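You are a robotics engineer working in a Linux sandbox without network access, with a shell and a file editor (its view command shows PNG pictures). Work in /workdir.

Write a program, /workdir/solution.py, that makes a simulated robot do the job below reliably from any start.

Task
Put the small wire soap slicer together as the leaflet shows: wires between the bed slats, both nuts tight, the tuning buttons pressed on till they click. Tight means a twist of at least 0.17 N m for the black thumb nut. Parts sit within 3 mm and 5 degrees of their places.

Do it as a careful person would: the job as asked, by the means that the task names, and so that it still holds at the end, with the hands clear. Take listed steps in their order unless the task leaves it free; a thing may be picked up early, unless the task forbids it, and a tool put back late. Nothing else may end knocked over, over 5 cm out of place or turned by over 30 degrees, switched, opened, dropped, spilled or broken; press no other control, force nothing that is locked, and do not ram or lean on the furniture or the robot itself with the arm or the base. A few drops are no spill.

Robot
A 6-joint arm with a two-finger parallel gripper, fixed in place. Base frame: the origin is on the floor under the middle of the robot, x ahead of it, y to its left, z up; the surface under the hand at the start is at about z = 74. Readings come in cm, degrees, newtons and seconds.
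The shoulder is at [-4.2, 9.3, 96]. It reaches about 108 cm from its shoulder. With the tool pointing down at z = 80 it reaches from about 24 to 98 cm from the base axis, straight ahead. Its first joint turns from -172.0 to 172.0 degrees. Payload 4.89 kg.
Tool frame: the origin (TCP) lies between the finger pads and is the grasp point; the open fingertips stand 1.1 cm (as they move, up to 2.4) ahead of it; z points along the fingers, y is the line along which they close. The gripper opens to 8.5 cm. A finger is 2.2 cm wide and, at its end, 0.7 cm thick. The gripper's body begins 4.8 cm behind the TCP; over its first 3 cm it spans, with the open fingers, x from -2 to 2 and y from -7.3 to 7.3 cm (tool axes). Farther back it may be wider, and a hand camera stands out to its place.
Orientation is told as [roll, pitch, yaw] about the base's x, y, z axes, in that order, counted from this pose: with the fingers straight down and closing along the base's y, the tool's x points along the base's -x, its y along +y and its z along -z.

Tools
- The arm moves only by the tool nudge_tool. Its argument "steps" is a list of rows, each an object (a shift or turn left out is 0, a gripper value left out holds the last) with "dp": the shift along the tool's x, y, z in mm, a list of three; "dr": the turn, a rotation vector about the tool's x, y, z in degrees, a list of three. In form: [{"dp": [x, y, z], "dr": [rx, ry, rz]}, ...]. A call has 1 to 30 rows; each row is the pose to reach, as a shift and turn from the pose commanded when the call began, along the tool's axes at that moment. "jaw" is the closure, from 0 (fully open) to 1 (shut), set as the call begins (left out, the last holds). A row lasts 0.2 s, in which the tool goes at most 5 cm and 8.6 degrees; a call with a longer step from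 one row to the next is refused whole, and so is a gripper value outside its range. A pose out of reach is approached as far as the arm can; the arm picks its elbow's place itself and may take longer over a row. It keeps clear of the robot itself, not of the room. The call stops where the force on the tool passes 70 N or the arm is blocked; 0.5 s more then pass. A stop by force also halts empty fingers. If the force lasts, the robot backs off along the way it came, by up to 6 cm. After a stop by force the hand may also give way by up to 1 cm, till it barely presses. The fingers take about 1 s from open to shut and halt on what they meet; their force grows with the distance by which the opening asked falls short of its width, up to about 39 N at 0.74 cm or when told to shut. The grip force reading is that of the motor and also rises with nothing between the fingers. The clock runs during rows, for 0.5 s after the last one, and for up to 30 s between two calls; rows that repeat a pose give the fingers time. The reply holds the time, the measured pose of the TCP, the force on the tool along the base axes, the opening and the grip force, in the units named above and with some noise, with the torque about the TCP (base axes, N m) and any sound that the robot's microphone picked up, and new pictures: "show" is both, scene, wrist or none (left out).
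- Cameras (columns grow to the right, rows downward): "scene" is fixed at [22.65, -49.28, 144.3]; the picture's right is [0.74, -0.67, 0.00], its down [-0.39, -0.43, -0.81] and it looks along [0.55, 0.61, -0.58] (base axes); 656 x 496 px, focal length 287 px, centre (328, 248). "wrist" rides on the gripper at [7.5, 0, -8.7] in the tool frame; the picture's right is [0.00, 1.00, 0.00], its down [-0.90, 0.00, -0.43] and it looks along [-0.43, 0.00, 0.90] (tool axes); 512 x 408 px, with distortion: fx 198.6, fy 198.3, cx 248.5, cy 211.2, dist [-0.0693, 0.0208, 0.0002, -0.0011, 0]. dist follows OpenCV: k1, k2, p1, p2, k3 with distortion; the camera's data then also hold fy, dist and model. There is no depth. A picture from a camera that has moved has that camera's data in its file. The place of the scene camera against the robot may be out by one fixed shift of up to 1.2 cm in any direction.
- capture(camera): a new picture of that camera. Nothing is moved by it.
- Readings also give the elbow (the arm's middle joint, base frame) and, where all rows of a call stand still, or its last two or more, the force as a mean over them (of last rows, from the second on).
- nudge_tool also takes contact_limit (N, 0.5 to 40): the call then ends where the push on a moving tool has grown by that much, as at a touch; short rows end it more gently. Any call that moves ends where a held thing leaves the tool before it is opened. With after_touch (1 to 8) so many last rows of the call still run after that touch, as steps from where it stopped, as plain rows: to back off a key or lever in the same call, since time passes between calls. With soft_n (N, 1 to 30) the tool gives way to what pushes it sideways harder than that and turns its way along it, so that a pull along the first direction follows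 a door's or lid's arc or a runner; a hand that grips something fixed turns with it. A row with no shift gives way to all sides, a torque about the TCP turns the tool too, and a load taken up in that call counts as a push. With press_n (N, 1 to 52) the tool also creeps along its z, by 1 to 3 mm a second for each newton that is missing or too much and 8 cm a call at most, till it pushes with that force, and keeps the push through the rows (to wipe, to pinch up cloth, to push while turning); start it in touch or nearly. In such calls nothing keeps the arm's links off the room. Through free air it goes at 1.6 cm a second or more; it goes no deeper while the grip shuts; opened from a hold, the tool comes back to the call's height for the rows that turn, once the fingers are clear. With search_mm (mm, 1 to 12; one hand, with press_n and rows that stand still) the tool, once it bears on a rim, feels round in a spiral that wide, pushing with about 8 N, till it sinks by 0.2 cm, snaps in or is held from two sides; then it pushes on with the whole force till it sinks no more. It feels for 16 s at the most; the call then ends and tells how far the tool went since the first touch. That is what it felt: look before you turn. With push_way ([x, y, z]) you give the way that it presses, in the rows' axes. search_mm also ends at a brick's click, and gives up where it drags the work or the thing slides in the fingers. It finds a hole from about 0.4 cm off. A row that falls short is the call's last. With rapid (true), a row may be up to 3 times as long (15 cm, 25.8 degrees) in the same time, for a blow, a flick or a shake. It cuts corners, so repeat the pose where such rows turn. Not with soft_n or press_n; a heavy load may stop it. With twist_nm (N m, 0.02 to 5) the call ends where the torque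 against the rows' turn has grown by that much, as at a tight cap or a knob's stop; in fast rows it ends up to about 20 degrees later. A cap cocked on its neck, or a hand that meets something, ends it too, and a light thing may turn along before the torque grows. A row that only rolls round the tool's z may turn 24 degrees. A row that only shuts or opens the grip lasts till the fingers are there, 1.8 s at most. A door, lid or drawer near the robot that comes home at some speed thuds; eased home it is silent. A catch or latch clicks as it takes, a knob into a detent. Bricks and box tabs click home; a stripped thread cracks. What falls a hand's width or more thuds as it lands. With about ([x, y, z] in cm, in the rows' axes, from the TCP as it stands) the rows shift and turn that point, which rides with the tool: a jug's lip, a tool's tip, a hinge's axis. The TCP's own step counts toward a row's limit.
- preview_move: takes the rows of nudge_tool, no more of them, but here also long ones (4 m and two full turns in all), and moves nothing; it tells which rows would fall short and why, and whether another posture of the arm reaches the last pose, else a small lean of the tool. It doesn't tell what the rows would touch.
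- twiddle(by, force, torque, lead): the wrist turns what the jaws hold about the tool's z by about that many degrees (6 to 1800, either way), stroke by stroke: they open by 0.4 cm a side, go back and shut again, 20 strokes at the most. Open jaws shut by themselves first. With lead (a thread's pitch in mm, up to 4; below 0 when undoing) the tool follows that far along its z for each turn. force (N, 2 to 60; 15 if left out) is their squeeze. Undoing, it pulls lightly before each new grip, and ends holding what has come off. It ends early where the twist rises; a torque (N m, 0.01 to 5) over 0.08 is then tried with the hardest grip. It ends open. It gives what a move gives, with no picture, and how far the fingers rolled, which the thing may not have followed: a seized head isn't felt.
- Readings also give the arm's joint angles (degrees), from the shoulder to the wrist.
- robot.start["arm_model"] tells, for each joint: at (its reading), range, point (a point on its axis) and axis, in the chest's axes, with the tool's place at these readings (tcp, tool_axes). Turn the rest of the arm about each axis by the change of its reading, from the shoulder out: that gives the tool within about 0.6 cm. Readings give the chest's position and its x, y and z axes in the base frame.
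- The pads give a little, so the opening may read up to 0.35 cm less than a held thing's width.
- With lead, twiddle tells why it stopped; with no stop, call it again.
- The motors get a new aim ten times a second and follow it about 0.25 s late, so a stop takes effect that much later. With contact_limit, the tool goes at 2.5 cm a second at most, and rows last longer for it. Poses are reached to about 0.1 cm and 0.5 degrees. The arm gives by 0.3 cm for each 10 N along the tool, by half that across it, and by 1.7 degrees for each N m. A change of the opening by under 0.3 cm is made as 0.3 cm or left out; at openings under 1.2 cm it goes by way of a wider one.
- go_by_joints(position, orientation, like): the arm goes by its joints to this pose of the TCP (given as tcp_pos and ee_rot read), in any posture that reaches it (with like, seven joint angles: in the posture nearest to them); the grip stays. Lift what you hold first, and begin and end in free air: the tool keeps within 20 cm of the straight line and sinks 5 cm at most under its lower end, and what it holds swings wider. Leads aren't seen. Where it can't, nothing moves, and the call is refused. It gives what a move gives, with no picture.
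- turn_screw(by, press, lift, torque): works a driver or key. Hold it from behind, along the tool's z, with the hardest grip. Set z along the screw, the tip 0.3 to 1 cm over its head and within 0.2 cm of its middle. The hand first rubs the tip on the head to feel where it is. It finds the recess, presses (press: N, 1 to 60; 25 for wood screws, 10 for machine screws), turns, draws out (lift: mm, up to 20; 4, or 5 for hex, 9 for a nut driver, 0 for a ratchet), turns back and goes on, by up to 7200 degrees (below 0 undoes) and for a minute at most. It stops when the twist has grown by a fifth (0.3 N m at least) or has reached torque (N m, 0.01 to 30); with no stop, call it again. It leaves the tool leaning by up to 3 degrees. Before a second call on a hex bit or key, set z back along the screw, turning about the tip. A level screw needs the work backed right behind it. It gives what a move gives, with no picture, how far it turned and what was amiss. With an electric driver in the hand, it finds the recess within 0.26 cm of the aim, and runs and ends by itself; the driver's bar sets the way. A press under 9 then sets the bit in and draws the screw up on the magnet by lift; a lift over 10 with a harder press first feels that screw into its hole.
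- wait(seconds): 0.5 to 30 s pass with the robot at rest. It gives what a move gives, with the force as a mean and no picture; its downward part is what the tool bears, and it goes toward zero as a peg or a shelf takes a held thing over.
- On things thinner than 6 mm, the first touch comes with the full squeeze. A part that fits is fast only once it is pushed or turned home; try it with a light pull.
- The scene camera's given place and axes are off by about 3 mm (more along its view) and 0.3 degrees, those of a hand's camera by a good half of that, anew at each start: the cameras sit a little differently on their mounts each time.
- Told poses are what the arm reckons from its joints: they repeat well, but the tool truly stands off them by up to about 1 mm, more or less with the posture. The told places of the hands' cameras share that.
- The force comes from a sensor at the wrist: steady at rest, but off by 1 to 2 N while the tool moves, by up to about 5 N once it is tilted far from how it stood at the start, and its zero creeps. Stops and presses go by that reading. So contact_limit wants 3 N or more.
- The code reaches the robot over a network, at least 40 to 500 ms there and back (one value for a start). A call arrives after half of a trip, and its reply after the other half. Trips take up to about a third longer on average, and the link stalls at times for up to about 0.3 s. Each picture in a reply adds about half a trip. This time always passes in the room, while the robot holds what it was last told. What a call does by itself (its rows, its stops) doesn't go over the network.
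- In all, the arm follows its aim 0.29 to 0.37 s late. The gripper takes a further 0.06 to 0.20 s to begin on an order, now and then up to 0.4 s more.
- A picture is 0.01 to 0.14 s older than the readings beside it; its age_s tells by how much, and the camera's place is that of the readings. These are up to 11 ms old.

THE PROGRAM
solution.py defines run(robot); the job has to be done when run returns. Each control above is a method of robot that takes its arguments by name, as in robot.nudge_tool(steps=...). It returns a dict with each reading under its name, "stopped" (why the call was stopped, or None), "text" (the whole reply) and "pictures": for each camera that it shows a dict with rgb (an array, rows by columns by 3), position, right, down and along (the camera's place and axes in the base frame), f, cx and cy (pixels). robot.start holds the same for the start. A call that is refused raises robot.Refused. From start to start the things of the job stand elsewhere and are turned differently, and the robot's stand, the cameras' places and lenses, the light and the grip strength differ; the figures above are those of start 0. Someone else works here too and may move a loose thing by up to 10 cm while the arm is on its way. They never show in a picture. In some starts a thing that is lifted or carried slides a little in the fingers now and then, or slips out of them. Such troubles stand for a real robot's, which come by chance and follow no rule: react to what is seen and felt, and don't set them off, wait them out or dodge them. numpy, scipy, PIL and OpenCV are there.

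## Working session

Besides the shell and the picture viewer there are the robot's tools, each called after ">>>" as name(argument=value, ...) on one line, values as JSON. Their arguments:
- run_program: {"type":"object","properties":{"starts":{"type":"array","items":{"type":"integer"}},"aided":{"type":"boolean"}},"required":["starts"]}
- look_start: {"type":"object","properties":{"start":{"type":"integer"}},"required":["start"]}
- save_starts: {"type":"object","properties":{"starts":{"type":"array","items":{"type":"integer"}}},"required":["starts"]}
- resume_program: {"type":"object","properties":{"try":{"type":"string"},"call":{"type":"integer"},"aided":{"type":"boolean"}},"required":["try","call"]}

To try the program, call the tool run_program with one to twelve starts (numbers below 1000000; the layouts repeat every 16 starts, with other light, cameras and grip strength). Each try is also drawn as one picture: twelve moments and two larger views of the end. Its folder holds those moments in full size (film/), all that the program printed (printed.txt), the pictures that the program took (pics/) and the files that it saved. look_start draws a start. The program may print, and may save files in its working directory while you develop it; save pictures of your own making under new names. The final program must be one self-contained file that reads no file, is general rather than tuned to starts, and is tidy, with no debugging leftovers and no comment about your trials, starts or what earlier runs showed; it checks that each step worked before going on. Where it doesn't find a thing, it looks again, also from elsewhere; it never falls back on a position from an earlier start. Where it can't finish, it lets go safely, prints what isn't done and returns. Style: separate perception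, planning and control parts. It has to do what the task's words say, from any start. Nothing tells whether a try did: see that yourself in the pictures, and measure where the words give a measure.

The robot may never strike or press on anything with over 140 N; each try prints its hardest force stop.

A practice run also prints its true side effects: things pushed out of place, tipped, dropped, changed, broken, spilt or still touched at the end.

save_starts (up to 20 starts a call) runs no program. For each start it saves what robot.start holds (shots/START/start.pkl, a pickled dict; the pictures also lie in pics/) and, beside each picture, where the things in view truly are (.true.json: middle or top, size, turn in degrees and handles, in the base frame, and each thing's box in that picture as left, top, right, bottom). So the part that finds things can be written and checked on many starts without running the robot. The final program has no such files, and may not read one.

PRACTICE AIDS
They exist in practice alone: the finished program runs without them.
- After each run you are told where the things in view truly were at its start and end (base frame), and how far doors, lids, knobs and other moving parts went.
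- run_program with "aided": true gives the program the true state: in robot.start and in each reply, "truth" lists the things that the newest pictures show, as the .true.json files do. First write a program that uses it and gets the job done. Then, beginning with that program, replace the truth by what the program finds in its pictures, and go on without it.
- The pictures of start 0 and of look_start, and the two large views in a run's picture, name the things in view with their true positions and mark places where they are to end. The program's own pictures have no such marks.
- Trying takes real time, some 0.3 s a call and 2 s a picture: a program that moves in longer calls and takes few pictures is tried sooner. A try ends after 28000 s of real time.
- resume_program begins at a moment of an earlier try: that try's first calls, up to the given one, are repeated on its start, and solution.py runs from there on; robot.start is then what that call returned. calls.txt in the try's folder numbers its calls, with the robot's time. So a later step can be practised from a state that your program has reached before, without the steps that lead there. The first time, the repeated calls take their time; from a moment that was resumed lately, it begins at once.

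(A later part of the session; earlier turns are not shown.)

>>> run_program(starts=[11])

```text
start 11: the program ran to its end; ended at 45 s after 41 calls; force stops 0; side effects: none; picture: runs/010_start11/film.png
truly, at the start (base frame, cm): slicer frame middle [55.8, 44.1, 76.8], turned -46.0 degrees; four wire arm middle [37.7, 67.7, 81.0], turned -37.0 degrees; bed slat middle [75.2, 37.6, 76.7], turned -45.0 degrees; bed slat middle [78.5, 34.3, 76.7], turned -45.0 degrees; bed slat middle [81.8, 30.9, 76.7], turned -45.0 degrees; bed slat middle [85.2, 27.6, 76.7], turned -45.0 degrees; bed slat middle [88.5, 24.3, 76.7], turned -45.0 degrees; bearing strap middle [89.4, 13.3, 74.4], turned 44.0 degrees; bearing strap middle [60.0, 20.9, 75.0], turned 104.0 degrees; tuning button middle [22.6, 61.2, 75.5], turned -37.0 degrees; tuning button middle [25.7, 59.4, 75.5], turned -161.0 degrees; tuning button middle [31.4, 54.6, 75.5], turned -37.0 degrees; tuning button middle [35.8, 51.3, 75.5], turned -37.0 degrees; black thumb nut middle [64.6, 25.7, 75.5], turned 148.0 degrees; black thumb nut middle [77.5, 14.6, 75.5], turned -45.0 degrees
truly, at the end (base frame, cm): slicer frame middle [55.8, 44.1, 76.8], turned -46.0 degrees; four wire arm middle [37.7, 67.7, 81.0], turned -37.0 degrees; bed slat middle [75.2, 37.6, 76.7], turned -45.0 degrees; bed slat middle [78.5, 34.3, 76.7], turned -45.0 degrees; bed slat middle [81.8, 30.9, 76.7], turned -45.0 degrees; bed slat middle [85.2, 27.6, 76.7], turned -45.0 degrees; bed slat middle [88.5, 24.3, 76.7], turned -45.0 degrees; bearing strap middle [89.4, 13.3, 74.4], turned 44.0 degrees; bearing strap middle [60.0, 20.9, 75.0], turned 104.0 degrees; tuning button middle [35.8,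 51.3, 75.5], turned -37.0 degrees; black thumb nut middle [64.6, 25.7, 75.5], turned 148.0 degrees; black thumb nut middle [77.5, 14.6, 75.5], turned -45.0 degrees; slicer arm board middle [35.5, 64.7, 74.4], turned -37.0 degrees; soap slicer leaflet middle [75.2, 70.8, 87.3], turned -46.0 degrees; slicer parts board middle [77.1, 26.2, 74.4], turned -45.0 degrees
   -0.    -0.2  ] [33.1, 31.2, 0.0, 94.9, 126.1, 90.0, 78.9]
x 0.00 [ 0.021 -0.007  0.     0.1   -0.    -0.2  ] [33.1, 31.2, 0.0, 94.9, 126.1, 90.0, 78.9]
x 0.03 [ 0.021 -0.007  0.     0.1   -0.    -0.2  ] [33.1, 31.2, 0.0, 94.9, 126.1, 90.0, 78.9]
x 0.06 [ 0.021 -0.007  0.     0.1   -0.    -0.2  ] [33.1, 31.2, 0.0, 94.9, 126.1, 90.0, 78.9]
x 0.09 [ 0.141 -0.002  0.     0.1   -0.    -0.2  ] [33.2, 31.2, 0.0, 94.9, 126.0, 90.0, 79.0]
x 0.12 [ 0.134 -0.009 -0.01   0.1   -0.    -0.2  ] [33.2, 31.2, 0.0, 94.9, 126.0, 90.0, 79.0]
x 0.15 [ 0.134 -0.009 -0.01   0.1   -0.    -0.2  ] [33.2, 31.2, 0.0, 94.9, 126.0, 90.0, 79.0]
x 0.12 [ 0.134 -0.009 -0.01   0.1   -0.    -0.2  ] [33.2, 31.2, 0.0, 94.9, 126.0, 90.0, 79.0]
x 0.09 [ 0.134 -0.009 -0.01   0.1   -0.    -0.2  ] [33.2, 31.2, 0.0, 94.9, 126.0, 90.0, 79.0]
x 0.06 [ 0.134 -0.009 -0.01   0.1   -0.    -0.2  ] [33.2, 31.2, 0.0, 94.9, 126.0, 90.0, 79.0]
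x 0.03 [ 0.134 -0.009 -0.01   0.1   -0.    -0.2  ] [33.2, 31.2, 0.0, 94.9, 126.0, 90.0, 79.0]
x 0.00 [ 0.013 -0.043 -0.01   0.1   -0.    -0.2  ] [33.1, 31.2, 0.0, 94.9, 126.1, 90.0, 78.9]
x -0.03 [ 0.035 -0.036  0.     0.1   -0.    -0.2  ] [33.1, 31.2, 0.0, 94.9, 126.1, 90.0, 78.9]
z 0.00 [ 0.035 -0.036  0.     0.1   -0.    -0.2  ] [33.1, 31.2, 0.0, 94.9, 126.1, 90.0, 78.9]
z 0.20 [ 0.014 -0.     0.2    0.1   -0.    -0.2  ] [33.1, 31.4, 0.0, 95.0, 126.3, 90.0, 78.9]
z 0.40 [ 0.021 -0.007  0.39   0.1   -0.    -0.2  ] [33.1, 31.5, 0.0, 95.1, 126.6, 90.0, 78.9]
z 0.60 [ 0.028 -0.029  0.63   0.1   -0.    -0.2  ] [33.1, 31.7, 0.0, 95.2, 126.8, 90.0, 78.9]
z 0.80 [ 0.014 -0.014  0.82   0.1   -0.    -0.2  ] [33.1, 31.9, 0.0, 95.3, 127.1, 90.0, 78.9]
z 1.00 [ 0.035 -0.022  1.02   0.1   -0.    -0.2  ] [33.1, 32.0, 0.0, 95.4, 127.3, 90.0, 78.9]
z 0.80 [ 0.014 -0.029  0.81   0.1   -0.    -0.2  ] [33.1, 31.9, 0.0, 95.3, 127.1, 90.0, 78.9]
z 0.60 [ 0.028 -0.015  0.6    0.1   -0.    -0.2  ] [33.1, 31.7, 0.0, 95.2, 126.8, 90.0, 78.9]
z 0.40 [ 0.028 -0.043  0.39   0.1   -0.    -0.2  ] [33.1, 31.5, 0.0, 95.1, 126.6, 90.0, 78.9]
z 0.20 [ 0.021 -0.022  0.21   0.1   -0.    -0.2  ] [33.1, 31.4, 0.0, 95.0, 126.3, 90.0, 78.9]
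z 0.00 [ 0.021 -0.022 -0.01   0.1   -0.    -0.2  ] [33.1, 31.2, 0.0, 94.9, 126.0, 90.0, 78.9]
rest [ 0.021 -0.022 -0.01   0.1   -0.    -0.2  ] [33.1, 31.2, 0.0, 94.9, 126.0, 90.0, 78.9]
rest [ 0.021 -0.022 -0.01   0.1   -0.    -0.2  ] [33.1, 31.2, 0.0, 94.9, 126.0, 90.0, 78.9]
rest [ 0.021 -0.022 -0.01   0.1   -0.    -0.2  ] [33.1, 31.2, 0.0, 94.9, 126.0, 90.0, 78.9]
```

```bash
cd /workdir && ls -la . src dev runs && wc -l src/* dev/*.py && cat src/00_geometry.py src/10_models.py
```

```text
.:
total 64
drwxr-xr-x  8 agent agent  4096 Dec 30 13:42 .
drwxr-xr-x 22 root  root   4096 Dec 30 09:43 ..
drwxr-xr-x  2 agent agent  4096 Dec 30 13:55 dev
drwxr-xr-x  2 agent agent  4096 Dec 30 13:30 pics
drwxr-xr-x 11 agent agent  4096 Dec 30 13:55 runs
drwxr-xr-x 18 agent agent  4096 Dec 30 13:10 shots
-rw-r--r--  1 agent agent 32431 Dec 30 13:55 solution.py
drwxr-xr-x  2 agent agent  4096 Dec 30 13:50 src
drwxr-xr-x  3 agent agent  4096 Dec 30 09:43 start0

dev:
total 44
drwxr-xr-x 2 agent agent 4096 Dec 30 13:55 .
drwxr-xr-x 8 agent agent 4096 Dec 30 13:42 ..
-rw-r--r-- 1 agent agent 2124 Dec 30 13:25 base.py
-rw-r--r-- 1 agent agent  242 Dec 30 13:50 build.py
-rw-r--r-- 1 agent agent  857 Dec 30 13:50 dbg.py
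-rw-r--r-- 1 agent agent 3681 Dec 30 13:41 dims.py
-rw-r--r-- 1 agent agent 2470 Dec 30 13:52 e1.py
-rw-r--r-- 1 agent agent  518 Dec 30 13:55 e2.py
-rw-r--r-- 1 agent agent 1725 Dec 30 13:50 lib.py
-rw-r--r-- 1 agent agent 1735 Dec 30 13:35 meas.py
-rw-r--r-- 1 agent agent  684 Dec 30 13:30 mont.py

runs:
total 44
drwxr-xr-x 11 agent agent 4096 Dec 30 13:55 .
drwxr-xr-x  8 agent agent 4096 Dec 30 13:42 ..
drwxr-xr-x  3 agent agent 4096 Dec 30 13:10 002_start1
drwxr-xr-x  4 agent agent 4096 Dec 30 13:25 003_start0
drwxr-xr-x  4 agent agent 4096 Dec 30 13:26 004_start0
drwxr-xr-x  4 agent agent 4096 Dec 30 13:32 005_start11
drwxr-xr-x  4 agent agent 4096 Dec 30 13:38 006_start21
drwxr-xr-x  4 agent agent 4096 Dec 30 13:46 007_start11
drwxr-xr-x  4 agent agent 4096 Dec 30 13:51 008_start11
drwxr-xr-x  4 agent agent 4096 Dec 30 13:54 009_start11
drwxr-xr-x  4 agent agent 4096 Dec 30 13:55 010_start11

src:
total 48
drwxr-xr-x 2 agent agent  4096 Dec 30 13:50 .
drwxr-xr-x 8 agent agent  4096 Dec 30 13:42 ..
-rw-r--r-- 1 agent agent  6005 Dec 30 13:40 00_geometry.py
-rw-r--r-- 1 agent agent  5305 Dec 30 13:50 10_models.py
-rw-r--r-- 1 agent agent 13644 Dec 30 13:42 20_vision.py
-rw-r--r-- 1 agent agent  3565 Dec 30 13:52 40_kinematics.py
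-rw-r--r-- 1 agent agent  2533 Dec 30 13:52 60_hand.py
  174 src/00_geometry.py
  113 src/10_models.py
  281 src/20_vision.py
   69 src/40_kinematics.py
   62 src/60_hand.py
   46 dev/base.py
    5 dev/build.py
   16 dev/dbg.py
   51 dev/dims.py
   28 dev/e1.py
   11 dev/e2.py
   28 dev/lib.py
   29 dev/meas.py
   13 dev/mont.py
  926 total
"""Assemble the small wire soap slicer: slats, wire arm, straps, nuts, tuning buttons.

Lengths are in cm, angles in degrees, forces in N. Poses are 4 x 4 matrices; a part's own
frame has its origin in the middle of its underside, with z up.
"""
import itertools
import math
from dataclasses import dataclass, field
from functools import cached_property, lru_cache

import cv2
import numpy as np
from scipy import ndimage
from scipy.spatial.transform import Rotation

# ======================================================================================
# Geometry
# ======================================================================================

X, Y, Z = np.eye(3)


def shift(x=0.0, y=0.0, z=0.0):
    pose = np.eye(4)
    pose[:3, 3] = x, y, z
    return pose


def turn(axis, degrees=1.0):
    """Rotation by the vector axis * degrees."""
    pose = np.eye(4)
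    pose[:3, :3] = Rotation.from_rotvec(np.multiply(axis, degrees), degrees=True).as_matrix()
    return pose


def inverse(pose):
    result = np.eye(4)
    result[:3, :3] = pose[:3, :3].T
    result[:3, 3] = -pose[:3, :3].T @ pose[:3, 3]
    return result


def apply(pose, points):
    return np.asarray(points, float) @ pose[:3, :3].T + pose[:3, 3]


def rotation_vector(pose):
    return Rotation.from_matrix(pose[:3, :3]).as_rotvec(degrees=True)


def unit(vectors):
    vectors = np.asarray(vectors, float)
    return vectors / np.maximum(np.linalg.norm(vectors, axis=-1, keepdims=True), 1e-9)


def wrap(degrees):
    return (degrees + 180.0) % 360.0 - 180.0


def bearing(vector):
    return math.degrees(math.atan2(vector[1], vector[0]))


def lean(pose):
    """Angle between a pose's z axis and the vertical."""
    return math.degrees(math.acos(np.clip(pose[2, 2], -1.0, 1.0)))


def upright(x, y, z, yaw=0.0):
    return shift(x, y, z) @ turn(Z, yaw)


def gap(first, second):
    """Distance and angle between two poses."""
    step = inverse(first) @ second
    return np.linalg.norm(step[:3, 3]), np.linalg.norm(rotation_vector(step))


def blend(first, second, share):
    step = inverse(first) @ second
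    return first @ shift(*(share * step[:3, 3])) @ turn(rotation_vector(step), share)


@dataclass
class Solid:
    """A box, or a cylinder along its own z. The trim names the edges that pictures show well."""
    pose: np.ndarray
    half: np.ndarray
    cylinder: bool = False
    trim: str = "outline"
    shade: str = "any"
    fillet: float = 0.0

    def moved(self, pose):
        return Solid(pose @ self.pose, self.half, self.cylinder, self.trim, self.shade, self.fillet)


def box(xs, ys, zs, **looks):
    limits = np.sort([xs, ys, zs], axis=1)
    return Solid(shift(*limits.mean(axis=1)), np.diff(limits, axis=1)[:, 0] / 2, **looks)


def beam(start, end, half_x, half_y, **looks):
    """A solid whose z axis runs from start to end and whose x axis stays nearest to x."""
    start, end = np.array(start, float), np.array(end, float)
    along = unit(end - start)
    second = unit(np.cross(along, X if abs(along[0]) < 0.9 else Y))
    pose = shift(*(start + end) / 2)
    pose[:3, :3] = np.column_stack([np.cross(second, along), second, along])
    return Solid(pose, np.array([half_x, half_y, np.linalg.norm(end - start) / 2]), **looks)


def rod(start, end, radius, **looks):
    return beam(start, end, radius, radius, cylinder=True, **looks)


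def post(x, y, zs, radius, **looks):
    return rod((x, y, zs[0]), (x, y, zs[1]), radius, **looks)


class Solids:
    """A group of solids that answers ray and distance queries."""

    def __init__(self, solids):
        solids = [solid for solid in solids if solid.trim != "hole"]
        self.axes = np.array([solid.pose[:3, :3] for solid in solids]).reshape(-1, 3, 3)
        self.centres = np.array([solid.pose[:3, 3] for solid in solids]).reshape(-1, 1, 3)
        self.half = np.array([solid.half for solid in solids]).reshape(-1, 1, 3)
        self.cylinder = np.array([solid.cylinder for solid in solids], bool)

    def _local(self, points):
        return (np.atleast_2d(points)[None] - self.centres) @ self.axes

    def blocks(self, eye, points, pad=0.0):
        """For each point, whether a solid (grown by pad) lies between it and the eye."""
        start = self._local(eye)
        way = self._local(points) - start
        way[np.abs(way) < 1e-9] = 1e-9
        half = self.half + pad
        low, high = (-half - start) / way, (half - start) / way
        enter, leave = np.minimum(low, high).max(axis=2), np.maximum(low, high).min(axis=2)
        c = self.cylinder
        a = (way[c, :, :2] ** 2).sum(axis=2)
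        b = (way[c, :, :2] * start[c, :, :2]).sum(axis=2)
        root = b * b - a * ((start[c, :, :2] ** 2).sum(axis=2) - half[c, :, 0] ** 2)
        reach = np.sqrt(np.maximum(root, 0.0))
        enter[c] = np.maximum(enter[c], (-b - reach) / a)
        leave[c] = np.minimum(leave[c], (-b + reach) / a)
        return ((enter < leave) & (enter < 1.0) & (leave > 0.0)).any(axis=0)

    def distance(self, points):
        """For each point, its signed distance from the nearest solid."""
        local = self._local(points)
        excess = np.abs(local) - self.half
        c = self.cylinder
        excess[c, :, 0] = np.hypot(local[c, :, 0], local[c, :, 1]) - self.half[c, :, 0]
        excess[c, :, 1] = -1e3
        each = np.linalg.norm(np.maximum(excess, 0.0), axis=2) + np.minimum(excess.max(axis=2), 0.0)
        return each.min(axis=0, initial=1e3)


def skin(solids, spacing):
    """Points spread over the surfaces of solids."""
    points = []
    for solid in solids:
        ticks = [np.linspace(-1, 1, math.ceil(2 * half / spacing) + 1) for half in solid.half]
        grid = np.stack(np.meshgrid(*ticks), axis=-1).reshape(-1, 3)
        grid = grid[np.abs(grid).max(axis=1) > 0.999]
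        if solid.cylinder:
            grid[:, :2] = unit(grid[:, :2]) * np.abs(grid[:, :2]).max(axis=1, keepdims=True)
        points.append(apply(solid.pose, grid * solid.half))
    return np.vstack(points)


# ======================================================================================
# The kit and the hand
# ======================================================================================

SIDES = (-1, 1)
PITCH = 2.85                   # between neighbouring slats, and between wires
RAIL_X = 10.39
BAR_YS = (-4.38, 2.42)         # the frame's cross bars, which carry the slat pins
BED_Z, PAD_Z, BLOCK_Z, STUD_Z = 2.2, 2.58, 3.97, 5.57
PIN_HEIGHT = 0.8
DOWEL_Y, AXLE_Y, STUD_Y = 4.71, 6.45, 9.91
SLAT_HOLE_YS = (-3.04, 3.76)
SLAT_STOP_YS = (-5.55, -4.85)
SLAT_STOP_Z = 3.8
PLATE = 0.9                    # thickness of a slat and of a strap
ARM_BAR_Y = 8.1
HANDLE_ZS = (10.85, 12.4)
TUNER_ZS = (2.1, 3.1)
KNOB_HEIGHT = 1.5              # of a nut and of a button
BOARD_THICKNESS = 0.8


def hole(x, y, z, radius):
    return post(x, y, (z - 0.1, z), radius, trim="hole", shade="light")


def frame_solids():
    tube, block = dict(shade="teal", fillet=0.3), dict(shade="teal", fillet=0.08)
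    solids = [box((-9.4, 9.4), (y - 1.17, y + 1.17), (0.28, BED_Z), **tube) for y in BAR_YS]
    solids += [post(PITCH * k, y, (BED_Z, BED_Z + PIN_HEIGHT), 0.29, trim="none")
               for k in range(-2, 3) for y in BAR_YS]
    for side in SIDES:
        x = side * RAIL_X
        solids += [box((side * 9.3, side * 11.54), (-11.2, 11.2), (0.24, BED_Z), **tube),
                   box((side * 9.46, side * 11.23), (3.84, 5.84), (BED_Z, BLOCK_Z), **block),
                   box((side * 9.46, side * 11.23), (7.07, 10.83), (BED_Z, BLOCK_Z), **block),
                   box((side * 9.46, side * 11.23), (5.84, 7.07), (BED_Z, 2.8), trim="none", shade="teal"),
                   box((side * 9.38, side * 11.2), (-10.67, -8.9), (BED_Z, PAD_Z), shade="dark", fillet=0.05),
                   post(x, DOWEL_Y, (BLOCK_Z, BLOCK_Z + 0.7), 0.28, trim="none"),
                   post(x, STUD_Y, (BLOCK_Z, STUD_Z), 0.28, trim="none")]
    return solids


def slat_solids():
    return [box((-1.3, 1.3), (SLAT_STOP_YS[1], 5.55), (0, PLATE), trim="top", shade="light"),
            box((-1.28, 1.28), SLAT_STOP_YS, (0, SLAT_STOP_Z), shade="light", fillet=0.1),
            *(hole(0, y, PLATE, 0.315) for y in SLAT_HOLE_YS)]


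def arm_solids():
    tube = dict(shade="teal", fillet=0.25)
    solids = [box((-10.9, 10.9), (-ARM_BAR_Y - 1.08, -ARM_BAR_Y + 1.08), (0.15, 1.6), **tube),
              box((-9.4, 9.4), (ARM_BAR_Y - 1.08, ARM_BAR_Y + 1.08), (0.15, 1.6), **tube),
              box((-8.3, 8.3), (-0.88, 0.88), HANDLE_ZS, **tube),
              rod((-11.3, ARM_BAR_Y, 0.8), (11.3, ARM_BAR_Y, 0.8), 0.5, trim="none")]
    for k in range(4):
        solids += [post(PITCH * (k - 1.5), -ARM_BAR_Y, (1.6, TUNER_ZS[0]), 0.8, trim="none"),
                   post(PITCH * (k - 1.5), -ARM_BAR_Y, TUNER_ZS, 0.28, trim="none")]
    for side in SIDES:
        bow = [(ARM_BAR_Y * math.cos(a), 3.6 + 8.08 * math.sin(a)) for a in np.linspace(0, math.pi, 15)]
        bow = [(side * 8.42, y, z) for y, z in [(ARM_BAR_Y, 1.5), *bow, (-ARM_BAR_Y, 1.5)]]
        solids += [rod(start, end, 0.65, trim="sides", shade="teal") for start, end in zip(bow, bow[1:])]
    return solids


def strap_solids():
    return [box((-0.79, 0.79), (-3.49, 3.49), (0, PLATE), trim="top"),
            *(hole(0, side * (STUD_Y - DOWEL_Y) / 2, PLATE, 0.35) for side in SIDES)]


def nut_solids():
    return [post(0, 0, (0, KNOB_HEIGHT), 1.26, shade="dark", fillet=0.08), hole(0, 0, KNOB_HEIGHT, 0.31)]


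def button_solids():
    return [post(0, 0, (0, KNOB_HEIGHT), 0.9, shade="dark", fillet=0.15)]


SHAPES = {"frame": frame_solids(), "slat": slat_solids(), "arm": arm_solids(),
          "strap": strap_solids(), "nut": nut_solids(), "button": button_solids()}

FULL_OPENING = 8.5
LENS = shift(7.5, 0, -8.8) @ turn(Y, -25.4) @ turn(Z, 90)   # the wrist camera in the tool frame


def fingertip(opening):
    """How far the fingertips stand ahead of the TCP; the finger links swing on an arc."""
    return math.sqrt(5.75 ** 2 - (opening / 2 - 0.57) ** 2) - 3.3


def hand_solids(opening):
    """The fingers with their links and the gripper's body, in the tool frame."""
    half, tip = opening / 2, fingertip(opening)
    swing = math.radians(47 * (1 - opening / FULL_OPENING) - 7)
    solids = [post(0, 0, (-19, -8.6), 3.8), box((-3.0, 3.0), (-3.4, 3.4), (-8.6, -6.1))]
    for side in SIDES:
        knuckle = (0, side * (half + 0.75), tip - 4.45)
        heel = (0, side * (half + 2.5), tip - 5.1)
        crank = (0, side * (3.06 + 3.17 * math.cos(swing)), -8.35 + 3.17 * math.sin(swing))
        solids += [box((-1.1, 1.1), (side * half, side * (half + 0.7)), (tip - 3.8, tip)),
                   box((-0.75, 0.75), (side * (half + 0.7), side * (half + 1.25)), (tip - 4.5, tip - 1.2)),
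                   rod(np.subtract(knuckle, 1.8 * X), np.add(knuckle, 1.8 * X), 0.55),
                   rod(np.subtract(heel, 1.35 * X), np.add(heel, 1.35 * X), 0.55),
                   beam(knuckle, heel, 0.75, 0.6), beam(heel, crank, 1.35, 0.55),
                   beam((0, side * 1.32, -7.75), knuckle, 1.95, 0.6),
                   beam((0, side * 3.06, -8.35), crank, 1.0, 0.7)]
    return solids


HOUSINGS = [box((-1.9, 1.9), (-1.9, 1.9), (-2.8, 0.1)).moved(LENS),
            box((-5.4, -3.5), (-1.6, 1.6), (-12.2, -8.0))]
```

```bash
cd /workdir && cat src/20_vision.py src/40_kinematics.py src/60_hand.py
```

```text
# ======================================================================================
# Perception: pictures and the fitting of part models to their edges
# ======================================================================================

class View:
    """One wrist picture, with the hand's pose and opening at that moment."""

    def __init__(self, picture, tool, opening, mount=np.eye(4)):
        self.rgb = np.asarray(picture["rgb"], np.float32)
        self.tool, self.opening, self.mount = tool, opening, mount
        left, _, right = np.linalg.svd(np.array([picture[k] for k in ("right", "down", "along")], float).T)
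        self.told = shift(*picture["position"])
        self.told[:3, :3] = left @ right
        self.focal = np.array([picture["f"], picture.get("fy", picture["f"])], float)
        self.centre = np.array([picture["cx"], picture["cy"]], float)
        self.distortion = np.array(picture.get("dist", np.zeros(5)), float)

    @property
    def camera(self):
        """The camera's pose, corrected by what is known of its mount."""
        return self.told @ self.mount

    @property
    def eye(self):
        return self.camera[:3, 3]

    def project(self, points):
        local = apply(inverse(self.camera), points)
        depth = np.maximum(local[..., 2], 1e-3)
        x, y = np.clip(local[..., 0] / depth, -3, 3), np.clip(local[..., 1] / depth, -3, 3)
        k1, k2, p1, p2, k3 = self.distortion
        r = x * x + y * y
        gain = 1 + r * (k1 + r * (k2 + r * k3))
        bent = np.stack([x * gain + 2 * p1 * x * y + p2 * (r + 2 * x * x),
                         y * gain + 2 * p2 * x * y + p1 * (r + 2 * y * y)], axis=-1)
        return bent * self.focal + self.centre

    def on_level(self, pixels, height):
        """Where the rays through these pixels meet a level plane."""
        matrix = np.array([[self.focal[0], 0, self.centre[0]], [0, self.focal[1], self.centre[1]], [0, 0, 1]])
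        flat = cv2.undistortPoints(np.reshape(pixels, (-1, 1, 2)).astype(float), matrix, self.distortion)[:, 0]
        rays = np.column_stack([flat, np.ones(len(flat))]) @ self.camera[:3, :3].T
        return self.eye + rays * ((height - self.eye[2]) / np.minimum(rays[:, 2:], -1e-3))

    @cached_property
    def clear(self):
        """Mask of the pixels that the hand itself does not cover."""
        mask = np.ones(self.rgb.shape[:2], np.uint8)
        for solid in hand_solids(self.opening):
            points = apply(self.tool, skin([solid], 1.5))
            points = points[apply(inverse(self.camera), points)[:, 2] > 1.0]
            cv2.fillConvexPoly(mask, cv2.convexHull(np.round(self.project(points)).astype(np.int32)), 0)
        mask[[0, -1]], mask[:, [0, -1]] = 0, 0
        return cv2.erode(mask, np.ones((7, 7), np.uint8)).astype(np.float32)

    @cached_property
    def smooth(self):
        return cv2.GaussianBlur(self.rgb, (0, 0), 0.6)

    @staticmethod
    def read(image, pixels):
        """Bilinear samples of an image; zero outside it."""
        shape = pixels.shape[:-1]
        flat = np.asarray(pixels, np.float32).reshape(shape[0], -1, 2)
        return cv2.remap(image, flat, None, cv2.INTER_LINEAR).reshape(shape + image.shape[2:])


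def tealness(rgb):
    """Above zero on the painted steel whatever its shading, below zero on wood."""
    return (rgb[..., 1] - rgb[..., 0]) / (rgb[..., 1] + rgb[..., 0] + 10.0)


GRAZING = 0.45     # a face seen at a flatter angle mirrors its surroundings and has no clear edge


def box_edges(solid, eye, spacing):
    """Points, tangents and outward directions along a box's visible edges, in its own frame."""
    for along, (first, second) in enumerate(((1, 2), (0, 2), (0, 1))):
        length = solid.half[along] - min(0.2, solid.half[along] / 2)
        count = max(1, round(2 * length / spacing))
        for signs in itertools.product(SIDES, SIDES):
            faces = np.eye(3)[[first, second]] * np.array(signs)[:, None]
            corner = faces.sum(axis=0) * (solid.half - solid.fillet)
            tangent = np.eye(3)[along]
            facing = faces @ unit(eye - corner)
            outward = unit(np.cross(tangent, eye - corner))
            top = faces[1, 2] > 0
            if solid.trim == "top" and top and facing[1] > GRAZING:
                outward *= np.sign(outward @ faces[0])
            elif solid.trim != "top" and facing.min() < 0.03 and facing.max() > GRAZING:
                outward *= np.sign(outward @ faces.sum(axis=0))
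            else:
                continue
            steps = (np.arange(count) + 0.5) / count * 2 * length - length
            points = corner + solid.fillet * outward + steps[:, None] * tangent
            yield points, np.tile(tangent, (count, 1)), np.tile(outward, (count, 1))


def cylinder_edges(solid, eye, spacing):
    """The same for a cylinder, or for the rim of a hole (where outward points into the hole)."""
    radius, _, length = solid.half
    distance = math.hypot(eye[0], eye[1])
    if solid.trim != "hole" and distance > radius:
        count = max(1, round(2 * length / spacing))
        heights = ((np.arange(count) + 0.5) / count * 2 - 1) * (length - solid.fillet)
        for side in SIDES:
            angle = math.atan2(eye[1], eye[0]) + side * math.acos(radius / distance)
            outward = np.array([math.cos(angle), math.sin(angle), 0.0])
            yield radius * outward + heights[:, None] * Z, np.tile(Z, (count, 1)), np.tile(outward, (count, 1))
    if solid.trim == "sides":
        return
    angles = np.linspace(0, 2 * math.pi, max(14, round(2 * math.pi * radius / spacing * 1.5)), endpoint=False)
    radial = np.column_stack([np.cos(angles), np.sin(angles), 0 * angles])
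    tangents = np.cross(Z, radial)
    for end in SIDES:
        rim = (radius - solid.fillet) * radial + end * (length - solid.fillet) * Z
        cap_shows = end * eye[2] > length
        if solid.trim == "hole":
            if end > 0 and cap_shows:
                yield rim, tangents, -radial
            continue
        keep = (((eye - rim) * radial).sum(axis=1) > 0) != cap_shows
        outward = unit(np.cross(tangents, eye - rim))
        outward *= np.sign((outward * (radial + end * Z)).sum(axis=1, keepdims=True))
        yield (rim + solid.fillet * outward)[keep], tangents[keep], outward[keep]


SHADES = ("any", "teal", "light", "dark")


@dataclass
class Edges:
    """Samples of a model's visible edges in one picture."""
    points: np.ndarray
    pixels: np.ndarray
    normals: np.ndarray
    shades: np.ndarray
    source: np.ndarray

    def only(self, keep):
        return Edges(*(values[keep] for values in vars(self).values()))


def visible_edges(view, solids, others=(), spacing=0.3):
    """Edges of the solids that neither they, the other solids nor the hand hide."""
    eye = view.eye
    columns = [(np.zeros((0, 3)),) * 3 + (np.zeros(0, int),)]
    for index, solid in enumerate(solids):
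        if solid.trim != "none":
            trace = cylinder_edges if solid.cylinder else box_edges
            for points, tangents, outward in trace(solid, apply(inverse(solid.pose), eye), spacing):
                axes = solid.pose[:3, :3].T
                columns.append((apply(solid.pose, points), tangents @ axes, outward @ axes,
                                np.full(len(points), index)))
    points, tangents, outward, source = (np.concatenate(column) for column in zip(*columns))
    pixels = view.project(points)
    along = unit(view.project(points + 0.01 * tangents) - pixels)
    normals = along[:, ::-1] * (1, -1)
    normals *= np.sign((normals * (view.project(points + 0.01 * outward) - pixels)).sum(axis=1, keepdims=True))
    shades = np.array([SHADES.index(solid.shade) for solid in solids])[source]
    edges = Edges(points, pixels, normals, shades, source)
    if not len(points):
        return edges
    keep = view.read(view.clear, pixels) > 0.99
    keep &= ~Solids(solids).blocks(eye, points + 0.1 * unit(eye - points), -0.09)
    keep &= ~Solids(others).blocks(eye, points + 0.5 * unit(eye - points), 0.08)
    beyond = points + outward * 0.012 * np.linalg.norm(eye - points, axis=1, keepdims=True)
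    painted = Solids([solid for solid in (*solids, *others) if solid.shade == "teal"])
    keep &= ~(painted.blocks(eye, 2 * beyond - eye) & (shades == SHADES.index("teal")))
    return edges.only(keep)


def edge_strength(view, edges, offsets):
    """How well the picture shows each edge at these distances (pixels) along its normal."""
    steps = np.concatenate([[offsets[0] - (offsets[1] - offsets[0])], offsets,
                            [offsets[-1] + (offsets[1] - offsets[0])]])
    line = edges.pixels[:, None] + steps[None, :, None] * edges.normals[:, None]
    along = edges.normals[:, None, ::-1] * (0.9, -0.9)
    rgb = sum(view.read(view.smooth, line + k * along) for k in (-1, 0, 1)) / 3
    span = steps[2] - steps[0]
    drop = (rgb[:, :-2] - rgb[:, 2:]) / span
    level = rgb.mean(axis=(1, 2))[:, None] + 25.0
    by_shade = (np.linalg.norm(drop, axis=2) / math.sqrt(3) / level,
                (tealness(rgb[:, :-2]) - tealness(rgb[:, 2:])) / span * 2.5,
                drop @ (0.15, 0.25, 0.6) / level,
                -drop.mean(axis=2) / level)
    return np.maximum(np.choose(edges.shades[:, None], by_shade), 0.0) * view.read(view.clear, line[:, 1:-1])


def match_edges(view, edges, reach):
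    """Distance (pixels) from each sample to the picture's best edge nearby, and a weight for it."""
    step = 0.5
    offsets = np.arange(-math.ceil(reach / step) - 1, math.ceil(reach / step) + 2) * step
    strength = edge_strength(view, edges, offsets)
    peaks = (strength[:, 1:-1] >= strength[:, :-2]) & (strength[:, 1:-1] > strength[:, 2:])
    merit = strength[:, 1:-1] * peaks * np.exp(-0.5 * (offsets[1:-1] / reach) ** 2)
    rows, best = np.arange(len(merit)), merit.argmax(axis=1) + 1
    before, peak, after = (strength[rows, best + k] for k in (-1, 0, 1))
    between = 0.5 * (before - after) / np.minimum(before - 2 * peak + after, -1e-9)
    weight = np.clip((peak - 0.012) / 0.04, 0, 1) * (merit.max(axis=1) > 0)
    return offsets[best] + step * np.clip(between, -1, 1), weight


def pixel_slopes(view, edges):
    """How far each sample moves along its normal (pixels) when it shifts by 1 cm along x, y, z."""
    return np.column_stack([((view.project(edges.points + 0.01 * axis) - edges.pixels) * edges.normals).sum(axis=1)
                            for axis in (X, Y, Z)]) / 0.01


def twist_slopes(slopes, points, pose):
    """The same for shifts (cm) along and turns (degrees) about a pose's own axes."""
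    axes = pose[:3, :3]
    return np.hstack([slopes @ axes, np.radians(np.cross(points - pose[:3, 3], slopes)) @ axes])


def twisted(pose, twist):
    return pose @ shift(*twist[:3]) @ turn(twist[3:])


def twist_between(first, second):
    step = inverse(first) @ second
    return np.concatenate([step[:3, 3], rotation_vector(step)])


@dataclass
class Fit:
    pose: np.ndarray
    support: float        # the share of the visible edges that the pictures bear out
    count: int
    error: float


LEVEL = (5.0, 5.0, 0.02, 0.05, 0.05, 30.0)      # how far a part that lies level may be off its guess
MOUNT = (0.2, 0.2, 0.2, 0.2, 0.2, 0.2)          # and the camera off its told place
EDGE_NOISE = 1.0


def fit_part(views, shape, guess, play=LEVEL, others=(), reaches=(6, 4, 2.5, 1.5, 1.5), spacing=0.3,
             calibrate=False):
    """Refine a part's pose so that its edges fall on those in the pictures.

    The play gives the spread of the pose about the guess, along and about its own axes.
    With calibrate, the camera's mount is refined too and written into the views.
    """
    pose, mount, swell = guess, views[0].mount, 0.0
    stiffness = 1 / np.array([*play, *(MOUNT if calibrate else (1e-6,) * 6), 0.15]) ** 2
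    result = Fit(guess, 0.0, 0, 9.0)
    for reach in reaches:
        solids = [solid.moved(pose) for solid in shape]
        rows, misses, weights = [], [], []
        for view in views:
            edges = visible_edges(view, solids, others, spacing)
            if len(edges.points):
                miss, weight = match_edges(view, edges, reach)
                slopes = pixel_slopes(view, edges)
                rows.append(np.hstack([twist_slopes(slopes, edges.points, pose),
                                       -twist_slopes(slopes, edges.points, view.camera),
                                       np.ones((len(miss), 1))]))
                misses.append(miss)
                weights.append(weight)
        if not rows:
            return Fit(guess, 0.0, 0, 9.0)
        rows, misses, weights = np.vstack(rows), np.concatenate(misses) - swell, np.concatenate(weights)
        drift = np.concatenate([twist_between(guess, pose),
                                twist_between(np.eye(4), mount) * calibrate, [swell]])
        step = np.zeros(13)
        for scale in (0.8, 0.5, 0.35, 0.3):
            trust = weights / (1 + ((misses - rows @ step) / (scale * reach)) ** 2) ** 2 / EDGE_NOISE ** 2
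            step = np.linalg.solve(rows.T @ (rows * trust[:, None]) + np.diag(stiffness),
                                   rows.T @ (trust * misses) - stiffness * drift)
        pose, swell = twisted(pose, step[:6]), swell + step[12]
        if calibrate:
            mount = twisted(mount, step[6:12])
            for view in views:
                view.mount = mount
        left = misses - rows @ step
        good = weights * (np.abs(left) < 1.0)
        result = Fit(pose, float(good.mean()), len(left), math.sqrt((good * left ** 2).sum() / (good.sum() + 1e-9)))
    return result


# ======================================================================================
# Planning: what the arm can reach, and paths between poses
# ======================================================================================

POINTING_DOWN = turn(Y, 180)


def hand_pose(position, yaw, pitch=0.0):
    """The hand pointing down with its camera facing the heading yaw, then tipped forward."""
    return upright(*position, yaw) @ turn(Y, -pitch) @ POINTING_DOWN


class Kinematics:
    """Closed-form postures of the six-joint arm, elbow up and wrist above the tool."""
    ROLL_LIMIT = 165.0

    def __init__(self, start):
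        model = start["arm_model"]
        points, axes = np.array(model["point"], float), np.array(model["axis"], float)
        chest, across = np.array(start["chest position"], float), axes[1]

        def span(first, second):
            return np.linalg.norm(np.cross(second - first, across))

        self.base = chest + points[0] * (1, 1, 0) + points[1] * Z
        self.upper, self.fore = span(points[1], points[3]), span(points[3], points[4])
        wrist = points[5] + axes[5] * ((points[6] - points[5]) @ axes[5])
        self.offset = (wrist - points[0]) @ across
        self.link = span(points[4], wrist)
        self.hand = np.linalg.norm(np.array(model["tcp"]) - wrist)

    def posture(self, tool):
        """The first joint's angle, the last joint's angle, and the reach (cm) to spare."""
        wrist = tool[:3, 3] - self.hand * tool[:3, 2] - self.base
        radius = max(math.hypot(wrist[0], wrist[1]), self.offset + 1.0)
        pan = bearing(wrist) - math.degrees(math.asin(self.offset / radius))
        across = turn(Z, pan)[:3, 1]
        outward = unit(np.cross(tool[:3, 2], across))
        stretch = np.linalg.norm(np.cross(wrist - self.link * outward, across))
        roll = math.degrees(math.atan2(outward @ tool[:3, 1], -outward @ tool[:3, 0]))
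        return pan, roll, min(self.upper + self.fore - 0.25 - stretch, stretch - 22.0)

    def spare(self, tool):
        """Reach to spare (cm); negative where the pose is out of reach or the last joint at its end."""
        _, roll, reach = self.posture(tool)
        return reach if abs(roll) <= self.ROLL_LIMIT else -abs(roll) / 10

    def between(self, first, second, share):
        """A pose on the way from first to second, along which the last joint never wraps round."""
        tilts, yaws = [], []
        for pose in (first, second):
            axis = np.cross(-Z, pose[:3, 2])
            tilts.append(unit(axis) * math.degrees(math.atan2(np.linalg.norm(axis), -pose[2, 2])))
            yaw = bearing((turn(-tilts[-1]) @ pose)[:3, 0] * -1)
            pan, roll, _ = self.posture(pose)
            yaws.append(pan - roll + wrap(yaw - pan + roll))
        position, tilt, yaw = ((1 - share) * a + share * b for a, b in ((first[:3, 3], second[:3, 3]), tilts, yaws))
        return shift(*position) @ turn(tilt) @ turn(Z, yaw) @ POINTING_DOWN

    def path(self, first, second, speed=4.4, spin=7.5):
        """Poses for one row each (speed in cm, spin in degrees a row), easing in and out."""
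        samples = [self.between(first, second, share) for share in np.linspace(0, 1, 9)]
        angle = sum(gap(a, b)[1] for a, b in zip(samples, samples[1:]))
        rows = max(gap(first, second)[0] / speed, angle / spin)
        weights = np.ones(max(1, math.ceil(rows + (1 if rows > 0.3 else 0))))
        weights[[0, -1]] = 0.5
        return [self.between(first, second, share) for share in np.cumsum(weights) / weights.sum()]


# ======================================================================================
# Control: the hand
# ======================================================================================

class Hand:
    """Moves the tool to poses in the base frame and keeps the latest readings."""

    def __init__(self, robot):
        self.robot, self.reading = robot, robot.start
        self.kinematics = Kinematics(robot.start)
        self.aim = self.pose
        self.mount = np.eye(4)

    @property
    def pose(self):
        pose = shift(*self.reading["tcp_pos"])
        pose[:3, :3] = Rotation.from_euler("xyz", self.reading["ee_rot"], degrees=True).as_matrix()
        return pose @ POINTING_DOWN

    @property
    def opening(self):
        return float(np.clip(self.reading["width"], 0.0, FULL_OPENING))

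    @property
    def force(self):
        return np.array(self.reading.get("mean force", self.reading["ft_force"]), float)

    def follow(self, poses, opening=None, **options):
        """Go through the poses, one row each. Returns why the robot stopped early, or None."""
        if opening is not None:
            options["jaw"] = float(np.clip(1 - opening / FULL_OPENING, 0.0, 1.0))
        while poses:
            back = inverse(self.aim)
            count = next((k for k, pose in enumerate(poses[:30]) if gap(self.aim, pose)[1] > 150), 30)
            steps = [back @ pose for pose in poses[:count]]
            self.reading = self.robot.nudge_tool(
                steps=[{"dp": (10 * step[:3, 3]).tolist(), "dr": rotation_vector(step).tolist()} for step in steps],
                **options)
            if self.reading["stopped"] or "press_n" in options:
                self.aim = self.pose
                return self.reading["stopped"]
            self.aim, poses = poses[len(steps) - 1], poses[count:]
            distance, angle = gap(self.aim, self.pose)
            if distance > 2.0 or angle > 5.0:
                raise RuntimeError("the hand did not arrive")
        return None

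    def move(self, *goals, speed=4.4, **options):
        """Go straight from goal to goal."""
        poses = [self.aim]
        for goal in goals:
            poses += self.kinematics.path(poses[-1], goal, speed)
        return self.follow(poses[1:], **options)

    def rest(self, rows=2, **options):
        return self.follow([self.aim] * rows, **options)

    def look(self):
        self.rest(1, show="wrist")
        return View(self.reading["pictures"]["wrist"], self.pose, self.opening, self.mount)
```

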